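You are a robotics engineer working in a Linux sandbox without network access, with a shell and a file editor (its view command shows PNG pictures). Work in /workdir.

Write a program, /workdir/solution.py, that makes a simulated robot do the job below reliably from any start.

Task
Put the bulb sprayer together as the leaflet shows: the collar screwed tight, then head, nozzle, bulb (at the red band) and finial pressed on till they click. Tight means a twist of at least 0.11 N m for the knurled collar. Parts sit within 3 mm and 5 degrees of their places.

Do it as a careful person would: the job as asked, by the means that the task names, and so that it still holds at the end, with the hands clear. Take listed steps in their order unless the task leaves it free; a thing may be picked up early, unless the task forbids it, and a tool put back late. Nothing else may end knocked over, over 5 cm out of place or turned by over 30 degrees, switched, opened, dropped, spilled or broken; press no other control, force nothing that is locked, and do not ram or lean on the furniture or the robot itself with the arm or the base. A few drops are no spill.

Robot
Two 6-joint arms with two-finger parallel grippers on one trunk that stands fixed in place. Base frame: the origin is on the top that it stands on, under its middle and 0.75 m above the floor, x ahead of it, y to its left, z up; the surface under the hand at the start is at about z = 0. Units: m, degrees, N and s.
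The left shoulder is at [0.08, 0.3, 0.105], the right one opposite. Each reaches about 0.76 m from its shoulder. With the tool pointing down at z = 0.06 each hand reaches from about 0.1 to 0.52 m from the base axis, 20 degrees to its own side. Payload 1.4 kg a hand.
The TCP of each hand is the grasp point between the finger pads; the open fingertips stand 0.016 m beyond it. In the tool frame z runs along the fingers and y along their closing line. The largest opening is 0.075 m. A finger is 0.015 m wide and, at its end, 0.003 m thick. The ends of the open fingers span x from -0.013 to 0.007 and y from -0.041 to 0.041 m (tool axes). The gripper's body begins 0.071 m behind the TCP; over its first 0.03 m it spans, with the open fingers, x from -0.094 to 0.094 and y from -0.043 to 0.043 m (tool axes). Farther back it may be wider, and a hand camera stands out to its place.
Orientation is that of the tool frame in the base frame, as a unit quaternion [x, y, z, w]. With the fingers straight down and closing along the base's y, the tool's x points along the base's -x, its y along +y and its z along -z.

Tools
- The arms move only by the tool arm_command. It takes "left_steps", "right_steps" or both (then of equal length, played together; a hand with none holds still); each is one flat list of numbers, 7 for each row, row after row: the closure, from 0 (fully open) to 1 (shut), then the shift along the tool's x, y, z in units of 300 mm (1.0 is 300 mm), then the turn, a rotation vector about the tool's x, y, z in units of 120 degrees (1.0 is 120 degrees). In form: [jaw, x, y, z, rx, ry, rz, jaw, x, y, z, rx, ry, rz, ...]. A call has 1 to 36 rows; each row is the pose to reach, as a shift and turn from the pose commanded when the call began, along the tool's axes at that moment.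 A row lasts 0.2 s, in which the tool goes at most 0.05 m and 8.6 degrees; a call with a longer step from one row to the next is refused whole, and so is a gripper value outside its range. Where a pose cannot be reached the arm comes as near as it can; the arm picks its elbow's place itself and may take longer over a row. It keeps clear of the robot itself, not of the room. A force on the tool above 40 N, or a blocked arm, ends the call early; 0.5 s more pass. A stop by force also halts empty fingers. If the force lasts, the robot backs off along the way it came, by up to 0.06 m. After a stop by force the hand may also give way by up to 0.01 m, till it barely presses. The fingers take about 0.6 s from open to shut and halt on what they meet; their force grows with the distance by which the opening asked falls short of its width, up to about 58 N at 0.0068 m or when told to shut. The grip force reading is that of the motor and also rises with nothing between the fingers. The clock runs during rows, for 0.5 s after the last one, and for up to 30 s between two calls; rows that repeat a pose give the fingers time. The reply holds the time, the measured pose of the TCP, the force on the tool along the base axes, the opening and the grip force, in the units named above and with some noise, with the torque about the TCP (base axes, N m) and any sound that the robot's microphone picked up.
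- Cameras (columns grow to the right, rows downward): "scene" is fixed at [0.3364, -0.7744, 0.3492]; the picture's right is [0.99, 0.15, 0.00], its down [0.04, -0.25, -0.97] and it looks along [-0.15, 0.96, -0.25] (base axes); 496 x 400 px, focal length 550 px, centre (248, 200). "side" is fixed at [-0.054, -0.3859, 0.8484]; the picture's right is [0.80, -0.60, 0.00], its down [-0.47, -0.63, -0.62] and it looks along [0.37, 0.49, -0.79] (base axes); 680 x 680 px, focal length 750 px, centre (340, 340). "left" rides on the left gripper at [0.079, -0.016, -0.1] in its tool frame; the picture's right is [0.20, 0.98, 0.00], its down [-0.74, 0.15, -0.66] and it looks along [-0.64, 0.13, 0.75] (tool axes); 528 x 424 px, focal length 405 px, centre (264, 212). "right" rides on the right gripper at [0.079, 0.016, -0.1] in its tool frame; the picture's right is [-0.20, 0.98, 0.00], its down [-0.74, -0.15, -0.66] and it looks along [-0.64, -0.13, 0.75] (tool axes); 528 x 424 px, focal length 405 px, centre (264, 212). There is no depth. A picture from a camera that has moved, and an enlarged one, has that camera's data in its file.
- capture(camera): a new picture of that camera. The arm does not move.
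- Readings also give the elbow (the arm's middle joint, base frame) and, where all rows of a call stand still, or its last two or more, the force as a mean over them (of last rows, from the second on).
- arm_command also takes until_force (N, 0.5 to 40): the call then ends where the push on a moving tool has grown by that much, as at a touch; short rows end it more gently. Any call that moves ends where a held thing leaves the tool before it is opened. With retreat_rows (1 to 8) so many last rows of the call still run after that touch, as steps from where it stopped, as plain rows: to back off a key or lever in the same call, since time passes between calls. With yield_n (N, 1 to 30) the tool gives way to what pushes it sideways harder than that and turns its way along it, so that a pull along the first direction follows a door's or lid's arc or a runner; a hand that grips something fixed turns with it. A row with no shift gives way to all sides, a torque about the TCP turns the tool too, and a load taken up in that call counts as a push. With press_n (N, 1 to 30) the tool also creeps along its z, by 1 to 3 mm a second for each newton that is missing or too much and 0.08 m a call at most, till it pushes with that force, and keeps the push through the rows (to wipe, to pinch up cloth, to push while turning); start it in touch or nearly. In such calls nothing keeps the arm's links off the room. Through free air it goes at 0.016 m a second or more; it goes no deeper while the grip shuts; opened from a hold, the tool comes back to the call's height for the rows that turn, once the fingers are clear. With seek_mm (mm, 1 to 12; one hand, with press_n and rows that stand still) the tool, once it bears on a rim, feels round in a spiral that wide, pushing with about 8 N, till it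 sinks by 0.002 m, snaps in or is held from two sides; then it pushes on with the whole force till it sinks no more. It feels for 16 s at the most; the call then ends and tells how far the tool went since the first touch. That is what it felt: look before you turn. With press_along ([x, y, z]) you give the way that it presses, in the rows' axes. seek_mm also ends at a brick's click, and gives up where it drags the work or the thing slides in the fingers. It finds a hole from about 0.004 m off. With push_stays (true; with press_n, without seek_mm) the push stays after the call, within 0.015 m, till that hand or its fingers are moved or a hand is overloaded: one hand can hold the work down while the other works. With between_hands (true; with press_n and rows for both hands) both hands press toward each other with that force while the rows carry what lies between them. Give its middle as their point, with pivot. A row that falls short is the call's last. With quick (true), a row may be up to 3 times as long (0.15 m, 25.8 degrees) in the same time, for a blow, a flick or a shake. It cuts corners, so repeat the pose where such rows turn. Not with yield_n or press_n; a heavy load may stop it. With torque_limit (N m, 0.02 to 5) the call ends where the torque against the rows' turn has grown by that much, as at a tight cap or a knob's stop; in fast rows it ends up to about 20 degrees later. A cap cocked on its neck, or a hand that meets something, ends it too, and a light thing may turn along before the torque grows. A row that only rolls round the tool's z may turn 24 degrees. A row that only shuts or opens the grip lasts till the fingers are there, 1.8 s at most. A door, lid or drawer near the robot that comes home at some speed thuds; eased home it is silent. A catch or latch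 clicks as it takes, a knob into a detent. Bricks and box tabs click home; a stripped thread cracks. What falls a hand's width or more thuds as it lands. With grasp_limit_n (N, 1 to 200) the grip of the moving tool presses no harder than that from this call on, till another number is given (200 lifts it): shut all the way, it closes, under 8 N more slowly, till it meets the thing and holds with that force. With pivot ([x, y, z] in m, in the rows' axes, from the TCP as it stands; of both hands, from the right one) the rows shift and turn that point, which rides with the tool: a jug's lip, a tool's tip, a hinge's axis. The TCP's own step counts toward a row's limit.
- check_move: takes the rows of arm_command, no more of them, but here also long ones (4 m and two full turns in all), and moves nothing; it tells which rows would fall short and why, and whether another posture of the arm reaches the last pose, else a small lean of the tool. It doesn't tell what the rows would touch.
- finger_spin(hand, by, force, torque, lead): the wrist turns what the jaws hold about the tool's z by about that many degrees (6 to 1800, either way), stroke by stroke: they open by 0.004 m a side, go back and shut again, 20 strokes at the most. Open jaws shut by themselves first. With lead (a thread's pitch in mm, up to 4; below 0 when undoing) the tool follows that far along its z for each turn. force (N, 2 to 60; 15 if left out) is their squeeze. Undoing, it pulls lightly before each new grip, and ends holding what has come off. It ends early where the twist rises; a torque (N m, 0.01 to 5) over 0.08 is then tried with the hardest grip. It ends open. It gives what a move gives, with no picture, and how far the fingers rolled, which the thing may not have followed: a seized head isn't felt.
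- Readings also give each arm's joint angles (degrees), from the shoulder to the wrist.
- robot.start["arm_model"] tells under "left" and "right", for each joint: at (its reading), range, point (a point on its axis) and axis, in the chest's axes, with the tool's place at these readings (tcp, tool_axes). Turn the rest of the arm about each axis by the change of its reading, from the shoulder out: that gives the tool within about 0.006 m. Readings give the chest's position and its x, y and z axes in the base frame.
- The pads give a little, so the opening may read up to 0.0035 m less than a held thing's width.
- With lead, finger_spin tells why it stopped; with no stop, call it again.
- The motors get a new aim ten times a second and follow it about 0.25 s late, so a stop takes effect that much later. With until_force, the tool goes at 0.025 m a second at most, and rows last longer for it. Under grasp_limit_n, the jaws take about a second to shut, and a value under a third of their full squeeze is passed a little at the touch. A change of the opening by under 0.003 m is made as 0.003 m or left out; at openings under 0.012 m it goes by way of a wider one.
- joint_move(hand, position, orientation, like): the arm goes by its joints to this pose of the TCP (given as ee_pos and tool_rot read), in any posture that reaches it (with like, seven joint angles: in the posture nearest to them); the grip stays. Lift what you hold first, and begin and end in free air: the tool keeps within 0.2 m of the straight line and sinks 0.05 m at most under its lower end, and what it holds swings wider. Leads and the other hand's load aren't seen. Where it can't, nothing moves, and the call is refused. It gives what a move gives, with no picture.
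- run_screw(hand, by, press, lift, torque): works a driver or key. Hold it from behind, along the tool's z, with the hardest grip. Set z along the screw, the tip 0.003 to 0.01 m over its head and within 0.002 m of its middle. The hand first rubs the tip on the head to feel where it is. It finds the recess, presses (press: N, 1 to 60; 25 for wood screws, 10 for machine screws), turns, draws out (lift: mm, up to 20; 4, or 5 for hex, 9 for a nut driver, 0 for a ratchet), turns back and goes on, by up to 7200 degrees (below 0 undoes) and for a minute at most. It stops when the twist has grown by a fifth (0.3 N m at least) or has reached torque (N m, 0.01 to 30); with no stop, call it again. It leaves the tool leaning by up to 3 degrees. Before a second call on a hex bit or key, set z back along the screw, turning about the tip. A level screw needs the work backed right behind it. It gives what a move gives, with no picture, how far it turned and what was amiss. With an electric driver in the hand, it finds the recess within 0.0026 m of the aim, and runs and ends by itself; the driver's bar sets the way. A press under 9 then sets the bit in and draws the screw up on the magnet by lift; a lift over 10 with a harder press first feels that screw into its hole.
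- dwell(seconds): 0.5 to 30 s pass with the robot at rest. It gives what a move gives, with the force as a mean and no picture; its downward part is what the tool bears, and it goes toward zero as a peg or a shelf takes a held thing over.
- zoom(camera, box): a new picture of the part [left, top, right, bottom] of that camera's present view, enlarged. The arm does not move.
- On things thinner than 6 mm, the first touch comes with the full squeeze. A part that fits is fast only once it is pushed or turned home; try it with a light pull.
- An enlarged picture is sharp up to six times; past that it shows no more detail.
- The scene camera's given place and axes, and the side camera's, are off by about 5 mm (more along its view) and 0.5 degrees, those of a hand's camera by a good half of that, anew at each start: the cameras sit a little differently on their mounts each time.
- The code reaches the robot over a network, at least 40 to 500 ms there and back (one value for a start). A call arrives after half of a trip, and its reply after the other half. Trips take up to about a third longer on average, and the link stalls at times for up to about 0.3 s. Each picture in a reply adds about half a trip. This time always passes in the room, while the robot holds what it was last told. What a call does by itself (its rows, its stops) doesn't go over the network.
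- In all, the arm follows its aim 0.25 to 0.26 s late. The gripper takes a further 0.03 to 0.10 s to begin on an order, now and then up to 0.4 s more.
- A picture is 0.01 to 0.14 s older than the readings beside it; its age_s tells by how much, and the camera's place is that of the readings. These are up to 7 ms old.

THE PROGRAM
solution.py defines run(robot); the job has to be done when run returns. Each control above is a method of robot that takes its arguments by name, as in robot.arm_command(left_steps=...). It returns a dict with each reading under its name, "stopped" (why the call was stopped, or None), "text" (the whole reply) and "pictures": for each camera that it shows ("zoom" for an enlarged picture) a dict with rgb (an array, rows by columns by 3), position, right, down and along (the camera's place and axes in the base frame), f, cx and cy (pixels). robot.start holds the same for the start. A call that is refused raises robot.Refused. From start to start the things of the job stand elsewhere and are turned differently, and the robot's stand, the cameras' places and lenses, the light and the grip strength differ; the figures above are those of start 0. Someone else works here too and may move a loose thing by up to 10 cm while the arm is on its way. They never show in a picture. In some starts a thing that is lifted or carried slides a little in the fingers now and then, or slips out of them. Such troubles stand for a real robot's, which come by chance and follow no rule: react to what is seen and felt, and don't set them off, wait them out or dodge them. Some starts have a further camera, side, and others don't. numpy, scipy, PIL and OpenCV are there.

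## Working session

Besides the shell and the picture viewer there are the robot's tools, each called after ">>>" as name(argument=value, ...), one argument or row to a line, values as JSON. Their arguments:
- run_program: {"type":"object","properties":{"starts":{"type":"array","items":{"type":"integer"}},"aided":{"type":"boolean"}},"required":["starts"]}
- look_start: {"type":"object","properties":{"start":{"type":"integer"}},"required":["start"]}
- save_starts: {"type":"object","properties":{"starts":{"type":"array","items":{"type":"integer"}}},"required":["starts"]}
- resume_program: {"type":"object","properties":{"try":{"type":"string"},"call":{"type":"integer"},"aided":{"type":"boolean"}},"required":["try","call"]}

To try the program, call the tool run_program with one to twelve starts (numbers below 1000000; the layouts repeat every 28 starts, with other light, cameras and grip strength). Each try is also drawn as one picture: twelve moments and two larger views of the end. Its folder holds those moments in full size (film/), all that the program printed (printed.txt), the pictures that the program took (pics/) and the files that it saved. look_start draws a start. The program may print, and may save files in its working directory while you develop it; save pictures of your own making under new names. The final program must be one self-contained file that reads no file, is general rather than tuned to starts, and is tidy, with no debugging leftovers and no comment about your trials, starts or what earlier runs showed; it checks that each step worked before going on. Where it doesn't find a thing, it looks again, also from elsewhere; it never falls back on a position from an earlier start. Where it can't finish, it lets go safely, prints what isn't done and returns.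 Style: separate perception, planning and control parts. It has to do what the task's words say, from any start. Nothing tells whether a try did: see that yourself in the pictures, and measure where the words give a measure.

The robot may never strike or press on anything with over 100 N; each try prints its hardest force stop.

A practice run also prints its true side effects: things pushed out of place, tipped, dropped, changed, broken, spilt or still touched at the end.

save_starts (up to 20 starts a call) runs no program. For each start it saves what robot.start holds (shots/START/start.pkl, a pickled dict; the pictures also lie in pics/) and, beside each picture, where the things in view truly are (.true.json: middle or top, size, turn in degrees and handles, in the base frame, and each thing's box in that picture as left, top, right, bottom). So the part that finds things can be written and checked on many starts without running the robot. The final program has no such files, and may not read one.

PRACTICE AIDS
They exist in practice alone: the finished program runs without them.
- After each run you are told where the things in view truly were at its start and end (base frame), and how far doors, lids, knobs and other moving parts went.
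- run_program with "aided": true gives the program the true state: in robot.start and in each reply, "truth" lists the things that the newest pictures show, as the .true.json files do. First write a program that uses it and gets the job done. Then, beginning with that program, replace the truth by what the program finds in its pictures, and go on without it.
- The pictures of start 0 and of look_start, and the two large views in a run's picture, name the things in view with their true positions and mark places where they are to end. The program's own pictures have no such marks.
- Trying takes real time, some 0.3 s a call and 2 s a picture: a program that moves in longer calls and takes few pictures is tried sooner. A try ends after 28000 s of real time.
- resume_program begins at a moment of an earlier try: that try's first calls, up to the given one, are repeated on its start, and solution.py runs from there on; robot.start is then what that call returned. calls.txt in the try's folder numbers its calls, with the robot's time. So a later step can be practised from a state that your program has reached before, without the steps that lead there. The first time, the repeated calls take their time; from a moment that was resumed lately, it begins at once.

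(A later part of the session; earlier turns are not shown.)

```bash
cd /workdir && cat src/c_percept.py src/d_calib.py
```

```text
# ======================================================================================
# Perception
# ======================================================================================

def ramp(value, low, high):
    return np.clip((value - low) / (high - low), 0, 1)


def sample(image, pixels):
    """Bilinear look-up of an image at pixels (n, m, 2)."""
    pixels = np.ascontiguousarray(pixels, np.float32)
    return cv2.remap(image, pixels[..., 0], pixels[..., 1], cv2.INTER_LINEAR, borderMode=cv2.BORDER_REPLICATE)


def information(shift, turn_degrees, frame=np.eye(3)):
    """Information matrix for independent errors along and about the axes of a frame."""
    both = np.kron(np.eye(2), frame)
    return both / np.r_[np.ones(3) * shift, np.radians(np.ones(3) * turn_degrees)] ** 2 @ both.T


# How far a camera may be off: the one whose arm is the measure for the moment, and any other.
FIRM, LOOSE = information(0.05 * MM, 0.01), information(1.5 * MM, 0.3)


class Eye:
    """A pinhole camera, with how far its pose may be off and the grippers (pose, gap) and arms that may stand in its way."""

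    def __init__(self, picture, where):
        self.pose, self.f = where, picture["f"]
        self.middle, self.size = np.array([picture["cx"], picture["cy"]]) - 0.5, np.array(picture["rgb"].shape[1::-1])
        self.grippers, self.balls = [], np.zeros((0, 4))
        self.slack = LOOSE

    def project(self, points):
        local = (points - self.pose[:3, 3]) @ self.pose[:3, :3]
        return local[..., :2] / np.maximum(local[..., 2:], 1e-3) * self.f + self.middle

    def rays(self, pixels):
        flat = (np.asarray(pixels, float) - self.middle) / self.f
        return np.concatenate([flat, np.ones_like(flat[..., :1])], -1) @ self.pose[:3, :3].T

    def on_level(self, pixels, height):
        rays = self.rays(pixels)
        return self.pose[:3, 3] + rays * (height - self.pose[2, 3]) / np.minimum(rays[..., 2:], -1e-3)

    def shows(self, pixels, border=3):
        return ((pixels > border) & (pixels < self.size - 1 - border)).all(-1)

    def scale_at(self, point):
        """Pixels for each metre at a point."""
        return self.f / max((point - self.pose[:3, 3]) @ self.pose[:3, 2], 0.02)


class View(Eye):
    """A picture from a hand's camera, with the arm's state when it was taken."""

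    def __init__(self, picture, where, state):
        super().__init__(picture, where)
        self.rgb, self.state = np.asarray(picture["rgb"]), state
        self.cast = np.zeros(2)
        self._materials = None

    def channels(self, blur):
        """Brightness, redness and yellowness; the last two hardly depend on the exposure."""
        logs = np.log(cv2.GaussianBlur(self.rgb.astype(np.float32), (0, 0), blur) + 12)
        return cv2.transform(logs, np.array([[0.33, 0.34, 0.33], [1, -1, 0], [0, 1, -1]], np.float32))

    def materials(self):
        """For each material, how much each pixel looks like it (0 to 1)."""
        if self._materials is None:
            bright, red, yellow = cv2.split(self.channels(0.8))
            red, yellow = red - self.cast[0], yellow - self.cast[1]
            looks = np.zeros((9,) + bright.shape, np.float32)
            plain = ramp(np.hypot(red, yellow), 0.3, 0.15)
            looks[BRASS] = np.maximum(ramp(yellow - 0.9 * np.maximum(red, 0), 0.1, 0.28), 0.7 * ramp(bright, 5.4, 5.5))
            looks[RED] = looks[GLASS] = ramp(red - 1.2 * np.maximum(yellow, 0), 0.12, 0.35)
            looks[GREEN] = ramp(-red, 0.2, 0.35)
            looks[SILVER] = looks[WHITE] = plain * ramp(bright, 4.3, 4.8)
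            looks[WOOD] = ramp(yellow, 0.1, 0.2) * ramp(red, 0.05, 0.12)
            looks[DARK] = ramp(bright, 4.7, 4.3)
            self._materials = looks
        return self._materials

    def looks_like(self, materials, pixels):
        at = np.clip(np.rint(pixels).astype(int), 0, self.size - 1)
        return self.materials()[materials, at[..., 1], at[..., 0]]


RAY_STEPS = np.r_[np.arange(0.6, 8, 0.8), np.geomspace(8.5, 150, 28)] * MM


def hidden(view, points, solids=()):
    """Whether points are hidden from a view by solids (shape, pose) or by the robot."""
    eye = view.pose[:3, 3]
    ways, lengths = unit(eye - points), norm(eye - points)
    path = points[:, None] + ways[:, None] * np.minimum(RAY_STEPS, lengths[:, None])[..., None]
    along = np.clip(ways @ view.balls[:, :3].T - (ways * points).sum(1)[:, None], 0, lengths[:, None])
    out = (norm(points[:, None] + along[..., None] * ways[:, None] - view.balls[:, :3]) < view.balls[:, 3]).any(1)
    for shape, T in solids:
        local = (path - T[:3, 3]) @ T[:3, :3]
        near = norm(local - shape.centre) < shape.radius
        inside = np.zeros(near.shape, bool)
        inside[near] = shape.distance(local[near]) < -0.22 * MM
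        out |= inside.any(1)
    for T, gap in view.grippers:
        out |= (gripper_distance((path - T[:3, 3]) @ T[:3, :3], gap) < 0.5 * MM).any(1)
    return out


@dataclass
class Body:
    """Parts that move as one, with how far (shift and turn, as 6 x 6 information) their pose may be off, how far to
    search for them, and the centre and extent of the region that matters. A fit fills in the rest."""
    members: list
    pose: np.ndarray
    information: np.ndarray
    reach: float = 3 * MM
    centre: np.ndarray = None
    extent: float = np.inf
    support: float = 0.0
    colour: float = 0.0
    count: int = 0

    def __post_init__(self):
        if self.centre is None:
            self.centre = np.mean([apply(T, shape.centre) for shape, T in self.solids()], axis=0)

    def solids(self):
        return [(shape, self.pose @ T) for shape, T in self.members]


class Outline:
    """The edges of a body as one view should show them."""

    def __init__(self, view, body, solids, count):
        rows = []
        for shape, T in body.solids():
            spacing = np.clip(max(min(shape.radius, body.extent) * 12 / count, 3 / view.scale_at(T[:3, 3])), 0.6 * MM, 2.5 * MM)
            local = shape.edges(apply(inverse(T), view.pose[:3, 3]), spacing)
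            rows.append(np.column_stack([apply(T, local[:, :3]), local[:, 3:6] @ T[:3, :3].T, local[:, 6:9] @ T[:3, :3].T, local[:, 9:]]))
        rows = np.vstack(rows)
        rows = rows[view.shows(view.project(rows[:, :3])) & (norm(rows[:, :3] - body.centre) < body.extent)]
        rows = rows[~hidden(view, rows[:, :3], solids)]
        self.view, self.points = view, rows[:, :3]
        self.material, self.beyond = rows[:, 9].astype(int), rows[:, 10].astype(int)
        self.pixels = view.project(self.points)
        self.tangents = unit(view.project(self.points + 1e-4 * rows[:, 3:6]) - self.pixels)
        self.normals = self.tangents[:, ::-1] * [1, -1]
        inward = view.project(self.points + 1e-4 * rows[:, 6:9]) - self.pixels
        self.normals *= np.where((self.normals * inward).sum(1) > 0, -1, 1)[:, None]
        self.scale = view.scale_at(self.points.mean(0)) if len(rows) else 1.0

    def strength(self, image, pixels, step):
        """How much each place (n, m, 2) looks like its edge, judged `step` pixels to either side of it."""
        across = self.normals[:, None] * step
        change = sample(image, pixels + across) - sample(image, pixels - across)
        size = norm(change * np.array([1, 1.6, 1.6], np.float32))
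        inner = self.view.looks_like(self.material[:, None], pixels - 1.8 * across)
        outer = self.view.looks_like(self.material[:, None], pixels + 1.8 * across)
        same = (self.beyond == self.material)[:, None]
        fits = np.where(same, 0.3 + 0.4 * np.maximum(inner, outer), (0.35 + 0.65 * inner) * (1 - 0.45 * outer))
        return size / (size + 0.15) * fits * self.view.shows(pixels, 1), size

    def best_shift(self, reach):
        """The shift in the picture, up to `reach` metres, that puts the outline on the most edges."""
        step = max(1.0, reach * self.scale / 14)
        grid = np.stack(np.meshgrid(*[np.arange(-14, 15) * step] * 2), -1).reshape(-1, 2)
        grid = grid[norm(grid) <= reach * self.scale + 1]
        score = self.strength(self.view.channels(max(0.8, 0.5 * step)), self.pixels[:, None] + grid, max(1.0, 0.7 * step))[0].mean(0)
        return grid[np.argmax(score * (1 - 0.15 * (norm(grid) / norm(grid).max()) ** 2))]

    def measure(self, image, reach):
        """For each point the way (pixels, along its normal) to the likeliest edge, and that edge's strength."""
        half = max(2.5, reach * self.scale)
        offsets = np.linspace(-half, half, 2 * int(np.ceil(half / 0.75)) + 1)
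        places = self.pixels[:, None] + offsets[:, None] * self.normals[:, None]
        found = [self.strength(image, places + along * self.tangents[:, None], 1.0) for along in (-1.5, 0, 1.5)]
        strength, size = np.mean(found, axis=0)
        peaks = (size[:, 1:-1] >= size[:, :-2]) & (size[:, 1:-1] >= size[:, 2:])
        rated = strength[:, 1:-1] * peaks
        best = np.argmax(rated * np.exp(-0.8 * (offsets[1:-1] / half) ** 2), axis=1)
        rows = np.arange(len(best))
        a, b, c = (size[rows, best + k] for k in range(3))
        fine = np.clip(0.5 * (a - c) / np.minimum(a - 2 * b + c, -1e-6), -0.5, 0.5)
        return offsets[best + 1] + fine * (offsets[1] - offsets[0]), rated[rows, best]

    def slopes(self, centre):
        """Pixels that each point moves along its normal for a twist about a centre."""
        R = self.view.pose[:3, :3]
        local = (self.points - self.view.pose[:3, 3]) @ R
        sideways = np.column_stack([self.normals, -(self.normals * local[:, :2]).sum(1) / local[:, 2]])
        shift = sideways * (self.view.f / local[:, 2:]) @ R.T
        return np.hstack([shift, np.cross(self.points - centre, shift)])


def colour_match(view, body, solids):
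    """How many of the body's surface points the view should show, and the sum of how well their colours agree."""
    seen, total = 0, 0.0
    for shape, T in body.solids():
        points, materials = apply(T, shape.skin[:, :3]), shape.skin[:, 6].astype(int)
        facing = (shape.skin[:, 3:6] @ T[:3, :3].T * unit(view.pose[:3, 3] - points)).sum(1)
        use = np.flatnonzero((facing > 0.3) & (materials != NONE) & view.shows(view.project(points)) & (norm(points - body.centre) < body.extent))
        use = use[~hidden(view, points[use], solids)]
        seen, total = seen + len(use), total + view.looks_like(materials[use], view.project(points[use])).sum()
    return seen, total


def fit_bodies(views, bodies, others=(), count=160):
    """Moves the bodies, and within their slack the views too, till the bodies' outlines lie on the pictures' edges."""
    middle = bodies[0].centre
    movers = [(b, b.pose, b.centre, b.information) for b in bodies] + [(v, v.pose, middle, v.slack) for v in views]
    images = [view.channels(0.8) for view in views]
    for reach in (None, 1.5 * MM, 1.0 * MM, 0.7 * MM, 0.45 * MM, 0.3 * MM, 0.3 * MM):
        solids = [solid for body in bodies for solid in body.solids()] + list(others)
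        slopes, ways, weights, widths, owners = [], [], [], [], []
        for (b, body), (v, view) in itertools.product(enumerate(bodies), enumerate(views)):
            outline = Outline(view, body, solids, count)
            if len(outline.points) < 8:
                continue
            if reach is None:
                way, weight = outline.normals @ outline.best_shift(body.reach), np.full(len(outline.points), 0.03)
            else:
                way, weight = outline.measure(images[v], reach)
            slope = np.zeros((len(way), 6 * len(movers)))
            slope[:, 6 * b:6 * b + 6] = outline.slopes(body.centre)
            slope[:, 6 * (len(bodies) + v):6 * (len(bodies) + v + 1)] = -outline.slopes(middle)
            slopes.append(slope)
            ways.append(way)
            weights.append(weight)
            widths.append(np.full(len(way), max(0.7, 0.35 * (reach or body.reach) * outline.scale)))
            owners.append(np.full(len(way), b))
        if not slopes:
            return
        slope, way, weight, width, owner = map(np.concatenate, (slopes, ways, weights, widths, owners))
        prior, pull = np.zeros((6 * len(movers),) * 2), np.zeros(6 * len(movers))
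        for k, (mover, first, centre, known) in enumerate(movers):
            prior[6 * k:6 * k + 6, 6 * k:6 * k + 6] = known
            pull[6 * k:6 * k + 6] = known @ twist_between(mover.pose, first, centre)
        step = np.zeros(len(pull))
        for _ in range(5):
            trust = weight / (width ** 2 + (way - slope @ step) ** 2) * (20 if reach is None else 0.5)
            normal = slope.T @ (slope * trust[:, None]) + prior
            step = np.linalg.solve(normal, slope.T @ (trust * way) + pull)
        for k, (mover, _, centre, _) in enumerate(movers):
            mover.pose = twisted(mover.pose, step[6 * k:6 * k + 6], centre)
    agrees = (np.abs(way - slope @ step) < 1.5 * width) & (weight > 0.12)
    for b, body in enumerate(bodies):
        seen, total = np.sum([colour_match(view, body, solids) for view in views], axis=0)
        body.count, body.colour = int((owner == b).sum()), total / max(seen, 1)
        body.support = agrees[owner == b].sum() / max(body.count, 1)




def doubt(eyes, bodies, count=60):
    """The covariance that a fit from these eyes would leave of the shift between two bodies with a common centre."""
    normal = block_diag(*[body.information for body in bodies], *[eye.slack for eye in eyes])
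    solids = [solid for body in bodies for solid in body.solids()]
    for (b, body), (v, eye) in itertools.product(enumerate(bodies), enumerate(eyes, 2)):
        outline = Outline(eye, body, solids, count)
        slope = np.zeros((len(outline.points), len(normal)))
        slope[:, 6 * b:6 * b + 6] = outline.slopes(body.centre)
        slope[:, 6 * v:6 * v + 6] = -slope[:, 6 * b:6 * b + 6]
        normal += slope.T @ slope
    between = np.eye(3, len(normal)) - np.eye(3, len(normal), 6)
    return between @ np.linalg.solve(normal, between.T)
@dataclass
class ArmState:
    """What an arm read: joint angles, the way each joint last turned (-1 to 1) and the fingers' gap."""
    hand: str
    q: np.ndarray
    way: np.ndarray
    gap: float


def mat_edges(view):
    """Straight borders between the blue mat and its wooden rim, as pairs of pixels with the mat on their left."""
    image = view.channels(1.0)
    warmth = np.ascontiguousarray(image[..., 1] + image[..., 2])
    slope = np.dstack([cv2.Sobel(warmth, cv2.CV_32F, *order, scale=0.125) for order in ((1, 0), (0, 1))])
    size = norm(slope)
    pixels = np.argwhere(size > 0.06)[:, ::-1].astype(float)[:30000]
    if len(pixels) < 40:
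        return []
    ways = unit(sample(slope, pixels[:, None])[:, 0])
    a, b, c = sample(size, pixels[:, None] + ways[:, None] * np.array([-1, 0, 1])[:, None]).T
    mat, rim = sample(image, pixels[:, None] + ways[:, None] * np.array([-4, 2.5])[:, None]).transpose(1, 0, 2)
    good = (b >= a) & (b > c) & (mat[:, 1] + mat[:, 2] < 0.03) & (rim[:, 1] + rim[:, 2] > 0.25)
    good &= (np.abs(mat[:, 0] - rim[:, 0]) < 0.45) & (mat[:, 0] > 4.3) & view.shows(pixels, 5)
    pixels = (pixels + ways * (0.5 * (a - c) / np.minimum(a - 2 * b + c, -1e-9))[:, None])[good]
    ways, lines, rng = ways[good], [], np.random.default_rng(0)
    while len(pixels) > 40 and len(lines) < 4:
        first, second = rng.integers(len(pixels), size=(2, 200))
        normals = unit((pixels[second] - pixels[first])[:, ::-1] * [1, -1])
        normals *= np.sign((normals * ways[first]).sum(1))[:, None]
        on = (np.abs(normals @ pixels.T - (normals * pixels[first]).sum(1)[:, None]) < 1) & (normals @ ways.T > 0.9)
        best = np.argmax(on.sum(1))
        if on[best].sum() < 40:
            break
        middle = pixels[on[best]].mean(0)
        along = np.linalg.svd(pixels[on[best]] - middle, full_matrices=False)[2][0]
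        along *= np.sign(along @ (normals[best][::-1] * [1, -1]))
        lines.append(middle + np.outer(np.percentile((pixels[on[best]] - middle) @ along, [8, 92]), along))
        keep = (np.abs((pixels - middle) @ (along[::-1] * [1, -1])) > 4)
        pixels, ways = pixels[keep], ways[keep]
    return lines


def gauss_newton(residuals, start, sigma, mean, rounds):
    """Robust least squares with a prior of the given mean and spread on each unknown."""
    x = np.array(start, float)
    for k in range(rounds):
        r = residuals(x)
        J = np.column_stack([(residuals(x + 1e-3 * d) - r) / 1e-3 for d in np.diag(sigma)])
        step, width = np.zeros(len(x)), 2 + 20 * 0.25 ** k
        for _ in range(6):
            trust = 1 / (1 + ((r + J @ step) / width) ** 2)
            step = -np.linalg.solve(J.T @ (J * trust[:, None]) + np.eye(len(x)), J.T @ (trust * r) + (x - mean) / sigma)
        x += step * sigma
    return x


class Calibration:
    """Turns the arms' readings into true poses. It learns each arm's errors and the board's place
    from the mat's borders, and how each camera sits from the fingers that it sees."""

    # Joint offsets, sag for each N m, play, shift and tilt of the arm's base, and shift and turn of the camera.
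    MEAN = np.r_[np.radians([0] * 6 + [0, 0.055, 0.11, 0.33, 0.43, 0.15] + [0.06, 0.33, 0.14, 0.1, 0.2, 0.08]),
                 0, 0, -1.2 * MM, np.radians([0, -1]), -0.85 * MM, 0, 0.15 * MM, np.radians([0, -0.22, -0.05])]
    SIGMA = np.r_[np.radians([1.3] * 6 + [1e-3, 0.03, 0.06, 0.15, 0.35, 0.4] + [0.05, 0.15, 0.02, 0.1, 0.1, 0.08]),
                  [2.5 * MM] * 3, np.radians([0.3, 0.4]), [0.25 * MM] * 3, np.radians([0.15] * 3)]

    def __init__(self):
        self.terms = {hand: self.MEAN.copy() for hand in HANDS}
        self.mount = {hand: camera_mount(hand) for hand in HANDS}
        self.board = None
        self.sights = []

    @staticmethod
    def _levers(state):
        """Tool pose as read, and the twist of the tool for each of the joint terms. A link lies on the side of
        its play to which its weight pulls it; with little weight on it, it trails the way that it last turned."""
        J, frames = jacobian(state.hand, state.q)
        load = gravity_torques(J, frames) + [0, 0.3, 0, 0, 0, 0]
        side = np.tanh((load - state.way * [1, 0.1, 0.1, 0.01, 0.03, 0.01]) / [0.3, 0.15, 0.1, 0.06, 0.12, 0.03])
        tilts = np.hstack([np.cross([X, Y], frames[-1][:3, 3] - BASE[state.hand]), [X, Y]]).T
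        return frames[-1], np.hstack([J, J * load, J * side, np.eye(6, 3), tilts])

    def _mount(self, hand, terms):
        return twisted(self.mount[hand], terms[-6:], 0 * Z)

    def tool(self, state):
        read, levers = self._levers(state)
        return twisted(read, levers @ self.terms[state.hand][:-6], read[:3, 3])

    def camera(self, state):
        return self.tool(state) @ self._mount(state.hand, self.terms[state.hand])

    def joints_for(self, hand, T):
        """The joint readings at which the tool truly has pose T."""
        read = T
        for _ in range(3):
            q = solve_joints(hand, read)
            if np.isnan(q).any():
                return q
            read = T @ inverse(self.tool(ArmState(hand, q, np.zeros(6), 0))) @ read
        return solve_joints(hand, read)

    def rough_joints(self, hand, T):
        """The same for many poses, to a fraction of a degree."""
        terms = self.terms[hand]
        base = twisted(np.eye(4), np.r_[terms[18:23], 0], BASE[hand])
        return solve_joints(hand, inverse(base) @ T) - np.degrees(terms[:6] + terms[6:12] * [0, 5, 3, 0.3, 0, 0] + terms[12:18] * [0, 1, 1, 0, 0, 0])

    def learn_mount(self, views):
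        """Fits a camera's place on its hand to the outline of the fingers, the dark that all the views share."""
        hand, gap = views[0].state.hand, views[0].state.gap
        grey = cv2.GaussianBlur(np.mean([view.rgb.mean(2) for view in views], axis=0).astype(np.float32), (0, 0), 0.8)
        shares = np.concatenate([k + (np.arange(n) + 0.5) / n for k, n in enumerate((12, 16, 1, 1, 6, 8, 10))])
        points = np.column_stack([np.interp(shares, np.arange(len(FINGER_OUTLINE)), c) for c in FINGER_OUTLINE.T]) + Y * gap / 2
        tangents = np.diff(FINGER_OUTLINE, axis=0)[shares.astype(int)]
        points, tangents = (np.vstack([a, a * [1, -1, 1]]) for a in (points, tangents))
        outward = np.repeat([1, -1], len(shares))[:, None]
        lens = copy.copy(views[0])

        def pixels_at(twist, where=points):
            lens.pose = twisted(camera_mount(hand), twist, camera_mount(hand)[:3, 3])
            return lens.project(where)

        twist, sigma = np.zeros(6), np.r_[[2 * MM] * 3, np.radians([0.15] * 3)]
        for reach in (24, 8, 3):
            pixels = pixels_at(twist)
            normals = unit(pixels_at(twist, points + 0.01 * tangents) - pixels)[:, ::-1] * [-1, 1] * outward
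            offsets = np.arange(-reach, reach + 0.1, 0.25)
            rise = np.diff(sample(grey, pixels[:, None] + offsets[:, None] * normals[:, None]), axis=1)
            rise = cv2.GaussianBlur(rise, (9, 1), 1.5)
            edge = pixels + (offsets[np.argmax(rise, axis=1)] + 0.125)[:, None] * normals
            use = lens.shows(pixels, reach) & (rise.max(1) > 2)
            twist = gauss_newton(lambda t: ((pixels_at(t) - edge) * normals).sum(1)[use] / 0.6, twist, sigma, 0, 3)
        self.mount[hand] = twisted(camera_mount(hand), twist, camera_mount(hand)[:3, 3])

    def add(self, view):
        lines = mat_edges(view)
        if lines:
            flat = (np.array(lines) - view.middle) / view.f
            self.sights.append((view.state.hand, *self._levers(view.state), np.concatenate([flat, np.ones_like(flat[..., :1])], -1), view.f))

    def _cameras(self, terms):
        mounts = {hand: self._mount(hand, terms[hand]) for hand in HANDS}
        twists = np.array([levers @ terms[hand][:-6] for hand, _, levers, _, _ in self.sights])
        read = np.array([sight[1] for sight in self.sights])
        tools = pose(read[:, :3, 3] + twists[:, :3], Rotation.from_rotvec(twists[:, 3:]).as_matrix() @ read[:, :3, :3])
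        return tools @ np.array([mounts[sight[0]] for sight in self.sights])

    def solve(self, rounds=4):
        """Fits all terms and the board's place to the borders seen so far. Returns whether the board is known."""
        if not self.sights:
            return False
        owner = np.concatenate([[k] * len(sight[3]) for k, sight in enumerate(self.sights)])
        rays, focal = np.vstack([sight[3] for sight in self.sights]), np.array([sight[4] for sight in self.sights])[owner]
        cameras = self._cameras(self.terms)[owner]
        ways = rays @ cameras[:, :3, :3].transpose(0, 2, 1)
        ends = (cameras[:, None, :3, 3] + ways * (BOARD_TOP - cameras[:, None, 2:3, 3]) / np.minimum(ways[..., 2:], -1e-3))[..., :2]
        heading = np.degrees(np.arctan2(*(ends[:, 1] - ends[:, 0]).T[::-1])) - 90
        yaw = np.median((heading + 45) % 90 - 45) if self.board is None else self.board[2]
        border = np.rint((heading - yaw) / 90).astype(int) % 4
        outward = turn(Z, yaw + 90.0 * np.arange(4))[:, :2, 0]
        middle_at = (ends.mean(1) * outward[border]).sum(1) - MAT_HALF[border % 2]
        if self.board is None:
            if len(set(border % 2)) < 2:
                return False
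            signed = middle_at * np.where(border < 2, 1, -1)
            self.board = np.r_[np.array([np.median(signed[border % 2 == k]) for k in (0, 1)]) @ outward[:2], yaw]
        use = (np.abs(middle_at - outward[border] @ self.board[:2]) < 0.04) & (np.abs((heading - yaw + 45) % 90 - 45) < 12)
        corners = np.array([[1, -1], [1, 1], [-1, 1], [-1, -1], [1, -1]]) * MAT_HALF

        def residuals(x):
            seen_from = self._cameras(dict(zip(HANDS, x[3:].reshape(2, -1))))[owner]
            world = apply(pose([x[0], x[1], BOARD_TOP], turn(Z, x[2])), np.column_stack([corners, np.zeros(5)]))
            planes = np.cross(world[border] - seen_from[:, :3, 3], world[border + 1] - seen_from[:, :3, 3])
            planes = np.einsum("ni,nij->nj", planes, seen_from[:, :3, :3])
            return (np.einsum("nki,ni->nk", rays, planes) * (focal / norm(planes[:, :2]))[:, None])[use].ravel() / 0.7

        x = gauss_newton(residuals, np.r_[self.board, self.terms["left"], self.terms["right"]], np.r_[0.1, 0.1, 20, self.SIGMA, self.SIGMA],
                         np.r_[self.board, self.MEAN, self.MEAN], rounds)
        self.board, self.terms = x[:3], dict(zip(HANDS, x[3:].reshape(2, -1)))
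        self.misfit = np.median(np.abs(residuals(x))) * 0.7
        return True

    def board_pose(self):
        return pose([*self.board[:2], BOARD_TOP], turn(Z, self.board[2]))
```

```bash
cd /workdir && cat src/f_plan.py
```

```text
# ======================================================================================
# Planning
# ======================================================================================

class Scene:
    """Where things are believed to be. The flacon carries the parts that are on it."""

    def __init__(self):
        self.board = None
        self.poses = {}
        self.fitted = []
        self.held = {}
        self.hands = {}

    def members(self, name):
        return [(SHAPES[name], np.eye(4))] + [(SHAPES[part], SEATS[part]) for part in self.fitted if name == "flacon"]

    def solids(self, skip=()):
        return [(shape, T @ place) for name, T in self.poses.items() if name not in skip for shape, place in self.members(name)]

    def load(self, hand):
        """The solids that a hand carries, in its tool frame."""
        name, T = self.held.get(hand, (None, None))
        return [(shape, T @ place) for shape, place in self.members(name)] if name else []

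    def holder(self, name):
        return next((hand for hand, (held, _) in self.held.items() if held == name), None)

    def seat(self, name):
        return self.poses["flacon"] @ SEATS[name]

    def put(self, hand, tool, gap):
        self.hands[hand] = tool, gap
        if hand in self.held:
            name, in_hand = self.held[hand]
            self.poses[name] = tool @ in_hand

    def mating(self, hand, name):
        """A held part and the flacon as bodies to fit, about the place where they meet."""
        mouth = apply(self.seat(name), Z * (0 if name == "tube" else TRAVEL[name]))
        in_jaws = information([2.5 * MM, 0.6 * MM, 2.5 * MM], [0.8, 4, 0.8], self.hands[hand][0][:3, :3])
        return [Body(self.members(name), self.poses[name], in_jaws, 4 * MM, mouth, 0.09 if name == "tube" else 0.045),
                Body(self.members("flacon"), self.poses["flacon"], information([3 * MM, 3 * MM, 1.5 * MM], [0.5, 0.5, 3]), 5 * MM, mouth, 0.026)]

    def block(self, eye, hand, tool):
        """Tells a hand's camera what of the robot may stand in its way."""
        eye.grippers = [(tool, self.hands[hand][1]), self.hands[OTHER[hand]]]
        eye.balls = np.vstack([covering_balls(hand, tool)[ARM_BALLS[hand][0] < 4], covering_balls(OTHER[hand], self.hands[OTHER[hand]][0]), MAST])
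        return eye


def covering_balls(hand, tool):
    return balls(ball_centres(hand, chain(hand, np.nan_to_num(solve_joints(hand, tool)))), ARM_BALLS[hand][2])


class Room:
    """What one arm has to keep clear of. `other` is the other hand's pose and gap, if it counts."""

    NEAR = 0.035
    EASEL_FOOT, EASEL_LEAN = 0.012, 26.0
    UNSEEN_BOARD = pose([0.25, 0, BOARD_TOP])

    def __init__(self, scene, hand, other=None, skip=(), floor=0.0):
        self.hand, self.floor = hand, floor
        self.board = self.UNSEEN_BOARD if scene.board is None else scene.board
        carried = [scene.held[hand][0]] if hand in scene.held else []
        groups = [balls(apply(T, shape.skin[:, :3])) for shape, T in scene.solids([*skip, *carried])]
        groups += [balls(apply(self.board, points)) for points in FIXTURES] + [MAST]
        if other is not None:
            groups += [covering_balls(OTHER[hand], other[0]), balls(apply(other[0], gripper_points(round(other[1], 3), 6 * MM)), 2 * MM)]
        middles = [group[:, :3].mean(0) for group in groups]
        self.groups = [(balls([c], (norm(group[:, :3] - c) + group[:, 3]).max()), group) for c, group in zip(middles, groups)]

    def ground(self, points):
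        """Distance of points from the table, the board and the leaflet's easel behind it."""
        local = (points - self.board[:3, 3]) @ self.board[:3, :3]
        lean = np.radians(self.EASEL_LEAN)
        easel = (BOARD_HALF[0] + self.EASEL_FOOT - local[..., 0]) * np.cos(lean) + points[..., 2] * np.sin(lean)
        return np.minimum(np.minimum(points[..., 2] - self.floor, easel), box_distance(local, [*-BOARD_HALF, -1], [*BOARD_HALF, 0]))

    def clearance(self, tools, gap, load=()):
        """For each tool pose, how near the arm and its load come to anything."""
        tools = np.reshape(tools, (-1, 4, 4))
        links, _, radii = ARM_BALLS[self.hand]
        centres = ball_centres(self.hand, chain(self.hand, np.nan_to_num(solve_joints(self.hand, tools))))
        outline = np.vstack([gripper_points(round(gap, 3), 0.04)] + [apply(T, shape.hull) for shape, T in load])
        least = np.minimum(self.ground(outline @ tools[:, :3, :3].transpose(0, 2, 1) + tools[:, None, :3, 3]).min(1),
                           (self.ground(centres) + self.floor - radii)[:, links > 0].min(1))

        def from_hand(rows, points):
            local = (points - tools[rows, None, :3, 3]) @ tools[rows, :3, :3]
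            return np.min([gripper_distance(local, gap)] + [shape.distance((local - T[:3, 3]) @ T[:3, :3]) for shape, T in load], axis=0)

        def from_arm(rows, things):
            apart = cdist(centres[rows].reshape(-1, 3), things[:, :3]).reshape(-1, len(radii), len(things))
            return (np.minimum((apart - radii[:, None]).min(1), from_hand(rows, things[:, :3])) - things[:, 3]).min(1)

        every, own = np.arange(len(tools)), links < 3
        least = np.minimum(least, (from_hand(every, centres[:, own]) - radii[own]).min(1))
        least = np.minimum(least, (norm(centres[:, own] - centres[:, -1:]) - radii[own] - radii[-1]).min(1))
        for bound, things in self.groups:
            rows = every[from_arm(every, bound) < np.minimum(least, self.NEAR)]
            if len(rows):
                least[rows] = np.minimum(least[rows], from_arm(rows, things))
        return np.minimum(least, self.NEAR)


@dataclass
class Grip:
    """A place to pinch a part: its height along the part's axis, the width there and the angles (about the
    axis) at which the jaws may close. `leans` are the least, best and most angles between the tool and the
    axis with which the part can be put on; above 0 the camera is on the side of the part's top."""
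    height: float
    width: float
    leans: tuple = ()
    spins: tuple = tuple(range(0, 360, 15))


GRIPS = {"flacon": [Grip(72 * MM, 19.4 * MM), Grip(76 * MM, 27.4 * MM)],
         "ring": [Grip(6 * MM, 33 * MM, (-30, 0, 30))],
         "tube": [Grip(12 * MM, 9.2 * MM, (-40, 0, 40))],
         "collar": [Grip(9 * MM, 27.4 * MM, (0, 0, 0))],
         "head": [Grip(CROSS_HEIGHT, 2 * CROSS_HALF, (-80, 55, 80), (90, 270))],
         "nozzle": [Grip(20 * MM, 13 * MM, (-115, -90, -65))],
         "bulb": [Grip(20 * MM, 12.4 * MM, (65, 90, 115))],
         "finial": [Grip(13.2 * MM, 17 * MM, (-80, 55, 80))]}
PAD_DEPTHS = np.array([4, 8, 10.5, 13.2]) * MM
JAW_ROOM, STANDOFF, HOVER = 6 * MM, 0.04, 8 * MM


class Grasps:
    """All the ways to hold a thing, as tool poses in its frame. Ways of one kind differ only by a turn about its axis."""

    def __init__(self, grips, members):
        skin = np.vstack([apply(T, shape.hull) for shape, T in members])
        self.tools, self.kind, self.width, self.cost, self.final = [], [], [], [], []
        for k, (grip, lean, depth) in enumerate(itertools.product(grips, np.arange(-175, 181, 5), PAD_DEPTHS)):
            R = turn(Z, grip.spins) @ turn(Y, lean) @ DOWN
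            tools = pose(Z * grip.height - R[:, :, 2] * depth, R)
            tools = tools[gripper_distance((skin - tools[:, None, :3, 3]) @ R, grip.width + 1.5 * MM).min(1) > 0]
            final = bool(grip.leans) and grip.leans[0] <= lean <= grip.leans[2]
            off_best = min(abs(lean - grip.leans[1]), abs(lean + grip.leans[1]) + 15) if final else 0
            for values, value in ((self.kind, k), (self.width, grip.width), (self.final, final),
                                  (self.cost, off_best / 25 + (depth / PAD_DEPTHS[-1]) ** 2 + grips.index(grip))):
                values += [value] * len(tools)
            self.tools += list(tools)
        self.tools, self.kind, self.width, self.cost, self.final = map(np.array, (self.tools, self.kind, self.width, self.cost, self.final))

    def by_kind(self, costs):
        """For each way, the least cost among the ways of its kind."""
        least = np.full(self.kind.max() + 1, np.inf)
        np.minimum.at(least, self.kind, costs)
        return least[self.kind]


@dataclass
class Pick:
    """A hand, its pose in the part's frame and the width between its jaws; and where to lay the part, if it can't go on from that grasp."""
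    hand: str
    grasp: np.ndarray
    width: float
    lay: np.ndarray = None


class Planner:
    """Chooses grasps, viewpoints and routes. It works with true poses and moves nothing."""

    def __init__(self, scene, calibration, lenses):
        self.scene, self.calibration, self.lenses = scene, calibration, lenses
        self.random = np.random.default_rng(1)
        self._grasps = {}

    def margin(self, hand, tools):
        return joint_margin(self.calibration.rough_joints(hand, tools))

    def room(self, hand, **options):
        return Room(self.scene, hand, self.scene.hands[OTHER[hand]], **options)

    # ---- routes

    def _within_reach(self, hand, tools):
        """The poses, bent where need be to keep off the joints' stops."""
        read = self.calibration.rough_joints(hand, tools)
        return forward(hand, np.nan_to_num(solve_joints(hand, tools) - read + np.clip(read, JOINT_LOW + 3, JOINT_HIGH - 3)))

    @staticmethod
    def _sweep(hand, A, B):
        """Poses from A (left out) to B on the straight way for the joints."""
        a, b = solve_joints(hand, A), solve_joints(hand, B)
        rough = forward(hand, np.linspace(a, b, 13))
        steps = [twist_between(P, Q, P[:3, 3]) for P, Q in zip(rough, rough[1:])]
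        count = int(12 * max(max(norm(step[:3]) / 0.025, np.degrees(norm(step[3:])) / 7) for step in steps)) + 1
        return forward(hand, np.linspace(a, b, count + 1)[1:])

    def route(self, hand, goal, gap, floor=0.0, margin=0.012):
        """Tool poses that lead clear of everything from where a hand is to a goal; None if there is no such way."""
        room, load, start = self.room(hand, floor=floor), self.scene.load(hand), self.scene.hands[hand][0]
        ends = room.clearance([start, goal], gap, load)
        if ends[1] < min(0, ends[0]):
            return None

        def exits(T, clear):
            found, back = [T[None]], -T[:3, 2]
            for shift in (0.03 * Z, 0.06 * Z, 0.11 * Z, 0.035 * back, 0.07 * back, -0.05 * X):
                line = line_between(T, shifted(T, shift), 0.015)
                if np.isfinite(solve_joints(hand, line)).all():
                    line = self._within_reach(hand, line)
                    if room.clearance(line, gap, load).min() > min(clear, 3 * MM) - 0.5 * MM:
                        found.append(np.vstack([T[None], line]))
            return found

        def clear(line):
            wanted = [c - 0.5 * MM + 0.3 * norm(line[:, :3, 3] - T[:3, 3]) for c, T in zip(ends, (start, goal))]
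            return (room.clearance(line, gap, load) > np.minimum(np.minimum(*wanted), margin)).all()

        outs, ins = exits(start, ends[0]), exits(goal, ends[1])
        pairs = sorted(itertools.product(outs, ins), key=lambda pair: len(pair[0]) + len(pair[1]))
        for out, back in pairs:
            middle = self._sweep(hand, out[-1], back[-1])
            if clear(middle):
                return np.vstack([out[1:], out[1:][-1:], middle, back[::-1]])
        between = np.mean([solve_joints(hand, T) for T in (start, goal)], axis=0)
        vias = forward(hand, between + self.random.normal(size=(300, 6)) * np.linspace(5, 40, 300)[:, None] * [1, 0.6, 0.6, 1, 1, 1])
        vias = vias[self.margin(hand, vias) > 5]
        for via in vias[room.clearance(vias, gap, load) > 2 * margin][:25]:
            first = next((np.vstack([out[1:], out[1:][-1:], line]) for out in outs if clear(line := self._sweep(hand, out[-1], via))), None)
            for back in ins if first is not None else ():
                if clear(line := self._sweep(hand, via, back[-1])):
                    return np.vstack([first, via[None], line, back[::-1]])
        return None

    @staticmethod
    def parking(hand):
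        return forward(hand, np.array([-5, -25, 105, 55, 90, 0.0]))

    # ---- viewpoints

    def _lookouts(self, hand, targets, distances, elevations):
        """Random tool poses within reach from which a hand's camera has each target in its picture."""
        draw = functools.partial(self.random.uniform, size=len(targets))
        R = turn(Z, draw(0, 360)) @ turn(Y, 90 + draw(*elevations)) @ turn(Z, draw(0, 360))
        cameras = pose(targets - R[:, :, 2] * draw(*distances)[:, None], R @ turn(X, draw(-16, 8)) @ turn(Y, draw(-20, 20)))
        tools = cameras @ inverse(self.calibration.mount[hand])
        return tools[self.margin(hand, tools) > 8]

    def eye(self, hand, tool):
        return self.scene.block(Eye(self.lenses[hand], tool @ self.calibration.mount[hand]), hand, tool)

    def shown(self, hand, tool, points, solids=()):
        """Which points a hand's camera would show."""
        eye = self.eye(hand, tool)
        seen = eye.shows(eye.project(points), 12)
        seen[seen] = ~hidden(eye, points[seen], solids)
        return seen

    def survey(self, hand, points, wanted, count, floor):
        """Viewpoints from which a hand sees most of the points; `wanted` weighs them and shrinks for those seen."""
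        tools = self._lookouts(hand, points[self.random.choice(len(points), 4000, p=wanted / wanted.sum())], (0.2, 0.34), (45, 90))
        tools = tools[Room(self.scene, hand, (self.parking(OTHER[hand]), FULL_GAP), floor=floor).clearance(tools, FULL_GAP) > 0.025][:120]
        cameras = tools @ self.calibration.mount[hand]
        worth = np.array([self.shown(hand, tool, points) for tool in tools]) * ramp(cdist(cameras[:, :3, 3], points), 0.55, 0.3)
        chosen = []
        for _ in range(count):
            best = np.argmax(worth @ wanted)
            chosen.append(tools[best])
            wanted *= 1 - 0.7 * worth[best]
            worth[best] = 0
        ordered = [self.scene.hands[hand][0]]
        while chosen:
            ordered.append(chosen.pop(np.argmin([np.abs(solve_joints(hand, T) - solve_joints(hand, ordered[-1])).max() for T in chosen])))
        return ordered[1:]

    def viewpoints(self, hand, point, rate, others=(), floor=0.0, elevations=(10, 85)):
        """Tool poses, clear of the poses that the other hand has or will take, from which a hand's camera
        has a point in its picture. The best by `rate` (of the view's direction) and by nearness come first."""
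        tools = self._lookouts(hand, np.tile(point, (5000, 1)), (0.15, 0.36), elevations)
        rays = point - (tools @ self.calibration.mount[hand])[:, :3, 3]
        swing = np.abs(solve_joints(hand, tools) - solve_joints(hand, self.scene.hands[hand][0])).max(1)
        tools = tools[np.argsort(-rate(unit(rays)) * (1 - 0.6 * norm(rays) - swing / 1500))[:300]]
        for other in others or [self.scene.hands[OTHER[hand]]]:
            tools = tools[Room(self.scene, hand, other, floor=floor).clearance(tools, FULL_GAP) > 0.022] if len(tools) else tools
        return tools

    def watch(self, hand, name, seated):
        """Poses from which the other hand's camera best helps to line a held part up with its seat."""
        seat, gap = self.scene.seat(name), self.scene.hands[hand][1]
        near, hover = (shifted(seated, seat[:3, 2] * (TRAVEL[name] + way)) for way in (2 * MM, HOVER))
        ahead = self.imagining(hand, near)
        bodies, own = ahead.scene.mating(hand, name), ahead.eye(hand, near)
        own.slack = FIRM
        ray = unit(bodies[0].centre - own.pose[:3, 3])
        tools = self.viewpoints(OTHER[hand], bodies[0].centre, lambda rays: ramp(np.abs(np.cross(rays, ray) @ seat[:3, 2]), -0.1, 0.4),
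                                [(T, gap + 2 * JAW_ROOM) for T in (hover, seated)], elevations=(10, 55))[:40]
        doubts = [doubt([own, ahead.eye(OTHER[hand], tool)], bodies) for tool in tools]
        return tools[np.argsort([np.trace(D) - 0.8 * seat[:3, 2] @ D @ seat[:3, 2] for D in doubts])[:5]]

    def imagining(self, hand, tool):
        """A planner for the scene with a hand, and what it holds, at another pose."""
        other, scene = copy.copy(self), copy.copy(self.scene)
        other.scene, scene.hands, scene.poses = scene, dict(scene.hands), dict(scene.poses)
        scene.put(hand, tool, scene.hands[hand][1])
        return other

    # ---- grasps

    def grasps(self, name):
        key = name, len(self.scene.members(name))
        if key not in self._grasps:
            self._grasps[key] = Grasps(GRIPS[name], self.scene.members(name))
        return self._grasps[key]

    def costs(self, room, tools, widths, way, use=True):
        """What it costs a hand to come to each tool pose from `way` off it, or to leave it so; infinite where it can't."""
        costs = np.full(len(tools), np.inf)
        rows = np.flatnonzero(np.broadcast_to(use, len(tools)))
        stops = np.array([shifted(tools[rows], way * share) for share in (0, 0.5, 1)])
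        margins = self.margin(room.hand, stops.reshape(-1, 4, 4)).reshape(3, -1).min(0) if len(rows) else np.zeros(0)
        for width in np.unique(widths):
            pick = (margins > 3) & (np.broadcast_to(widths, len(tools))[rows] == width)
            clear = np.full(len(rows), room.NEAR)
            for stop, least in zip(stops, (0, 1 * MM, 3 * MM)):
                if pick.any():
                    clear[pick] = np.minimum(clear[pick], room.clearance(stop[pick], width + 2 * JAW_ROOM) - least)
                    pick &= clear > 0
            costs[rows[pick]] = 2 * ramp(clear[pick], 2.5 * MM, 0) + ramp(clear[pick], 15 * MM, 0) + 2 * ramp(margins[pick], 15, 3) ** 2
        return costs

    def _at_rest(self, hand, name, T, use=True):
        """Cost of each way to take a resting part, or to lay it down so."""
        grasps = self.grasps(name)
        tools = T @ grasps.tools
        level, steep = np.abs(tools[:, 2, 1]), -tools[:, 2, 2]
        in_stand = name == "tube" and T[2, 2] > 0.9
        way = T[:3, 2] * (TRAVEL[name] + HOVER) if in_stand else Z * STANDOFF
        use = use & (level < 0.14 + (level[steep > 0.6].min() if (steep > 0.6).any() else 0)) & (steep > 0.55)
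        return self.costs(Room(self.scene, hand, skip=[name]), tools, grasps.width, way, use) + 4 * level + 1 - steep

    def _on_seat(self, hand, name):
        """Cost of putting a part on with each way to hold it."""
        grasps, seat = self.grasps(name), self.scene.seat(name)
        room, way = Room(self.scene, hand, skip=[name]), seat[:3, 2] * (TRAVEL[name] + HOVER)
        yaws = range(0, 180, 15) if name == "head" else [0]
        return grasps.by_kind(np.min([self.costs(room, seat @ pose(0 * Z, turn(Z, yaw)) @ grasps.tools, grasps.width, way, grasps.final) for yaw in yaws], axis=0))

    def seating(self, hand, name):
        """The best tool pose in which a hand has the part that it holds on its seat."""
        seat, in_hand = self.scene.seat(name), self.scene.held[hand][1]
        tools = seat @ pose(0 * Z, turn(Z, np.arange(0, 360, 10))) @ inverse(in_hand)
        costs = self.costs(Room(self.scene, hand), tools, self.scene.hands[hand][1], seat[:3, 2] * (TRAVEL[name] + HOVER))
        costs += np.nan_to_num(np.abs(solve_joints(hand, tools)[:, 5])) / 200
        if np.isinf(costs.min()):
            raise Failed(f"the {name} can't be put on as it is held")
        return tools[np.argmin(costs)]

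    def free_spots(self, name, wish, count, needed):
        """Places on the mat for a part, near a wished-for one and clear of other things by about `needed`."""
        grid = np.stack(np.meshgrid(np.arange(-0.08, 0.041, 0.01), np.arange(-0.22, 0.221, 0.01), [0]), -1).reshape(-1, 3)
        spots = apply(self.scene.board, grid)
        things = np.vstack([apply(T, shape.hull) for shape, T in self.scene.solids([name])] + [apply(self.scene.board, p) for p in FIXTURES])
        free = (cdist(spots[:, :2], things[:, :2]) - 0.3 * things[:, 2]).min(1) - SHAPES[name].radius * 0.7
        cost, found = norm(spots[:, :2] - wish[:2]) + 2 * np.maximum(needed - free, 0) + (free < 0), []
        for _ in range(count):
            found.append(spots[np.argmin(cost)])
            cost += norm(spots - found[-1]) < 0.06
        return found

    def move(self, name, goals, hands=HANDS):
        """The best grasp with which one hand can shift a part to one of the goals."""
        grasps, best = self.grasps(name), (np.inf, None)
        for hand in hands:
            takes = self._at_rest(hand, name, self.scene.poses[name]) + grasps.cost
            for extra, goal in goals:
                costs = takes + extra + self._at_rest(hand, name, goal, np.isfinite(takes))
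                k = np.argmin(costs)
                if costs[k] < best[0]:
                    best = costs[k], Pick(hand, grasps.tools[k], grasps.width[k], goal)
        return best[1]

    def fetch(self, name):
        """The grasp with which to take a part: one that also puts it on, or else the first of a few that lay it down anew."""
        grasps, start = self.grasps(name), self.scene.poses[name]
        ahead = {hand: self._on_seat(hand, name) + grasps.cost for hand in HANDS}
        takes = {hand: self._at_rest(hand, name, start) for hand in HANDS}
        lays, rests, best = dict.fromkeys(HANDS, np.full(len(grasps.kind), -1)), None, (np.inf, None)
        for regrasps in range(4):
            for hand in HANDS:
                k = np.argmin(takes[hand] + ahead[hand])
                if takes[hand][k] + ahead[hand][k] < best[0]:
                    best = takes[hand][k] + ahead[hand][k], (hand, k, lays[hand][k])
            if best[0] < REGRASP_COST * (regrasps + 2):
                break
            rests = rests or self._rests(name)
            onward = np.array([min((costs[hand] + ahead[hand]).min() for hand in HANDS) for _, costs in rests]) + REGRASP_COST
            for hand in HANDS:
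                table = np.array([grasps.by_kind(costs[hand]) for _, costs in rests]) + onward[:, None] + grasps.cost
                lays[hand], ahead[hand] = np.where(table.min(0) < ahead[hand], table.argmin(0), lays[hand]), np.minimum(table.min(0), ahead[hand])
        if best[1] is None:
            raise Failed(f"no way to take the {name}")
        hand, k, lay = best[1]
        return Pick(hand, grasps.tools[k], grasps.width[k], rests[lay][0] if lay >= 0 else None)

    def _rests(self, name):
        """Poses in which a part could be laid on the mat, each with the cost of the ways to hold it there."""
        spots = [spot for side in (1, -1) for spot in self.free_spots(name, np.array([0.24, 0.1 * side]), 1, 0.03)]
        tilt = REST_TILTS[name][0]
        poses = [resting(name, spot, tilt, yaw) for spot in spots for yaw in (range(0, 360, 30) if tilt else [0])]
        if name in ("ring", "collar"):
            poses += [resting(name, spot, 90, yaw) for spot in spots for yaw in range(0, 360, 45)]
        return [(T, {hand: self._at_rest(hand, name, T) for hand in HANDS}) for T in poses]


REGRASP_COST = 3.0
```

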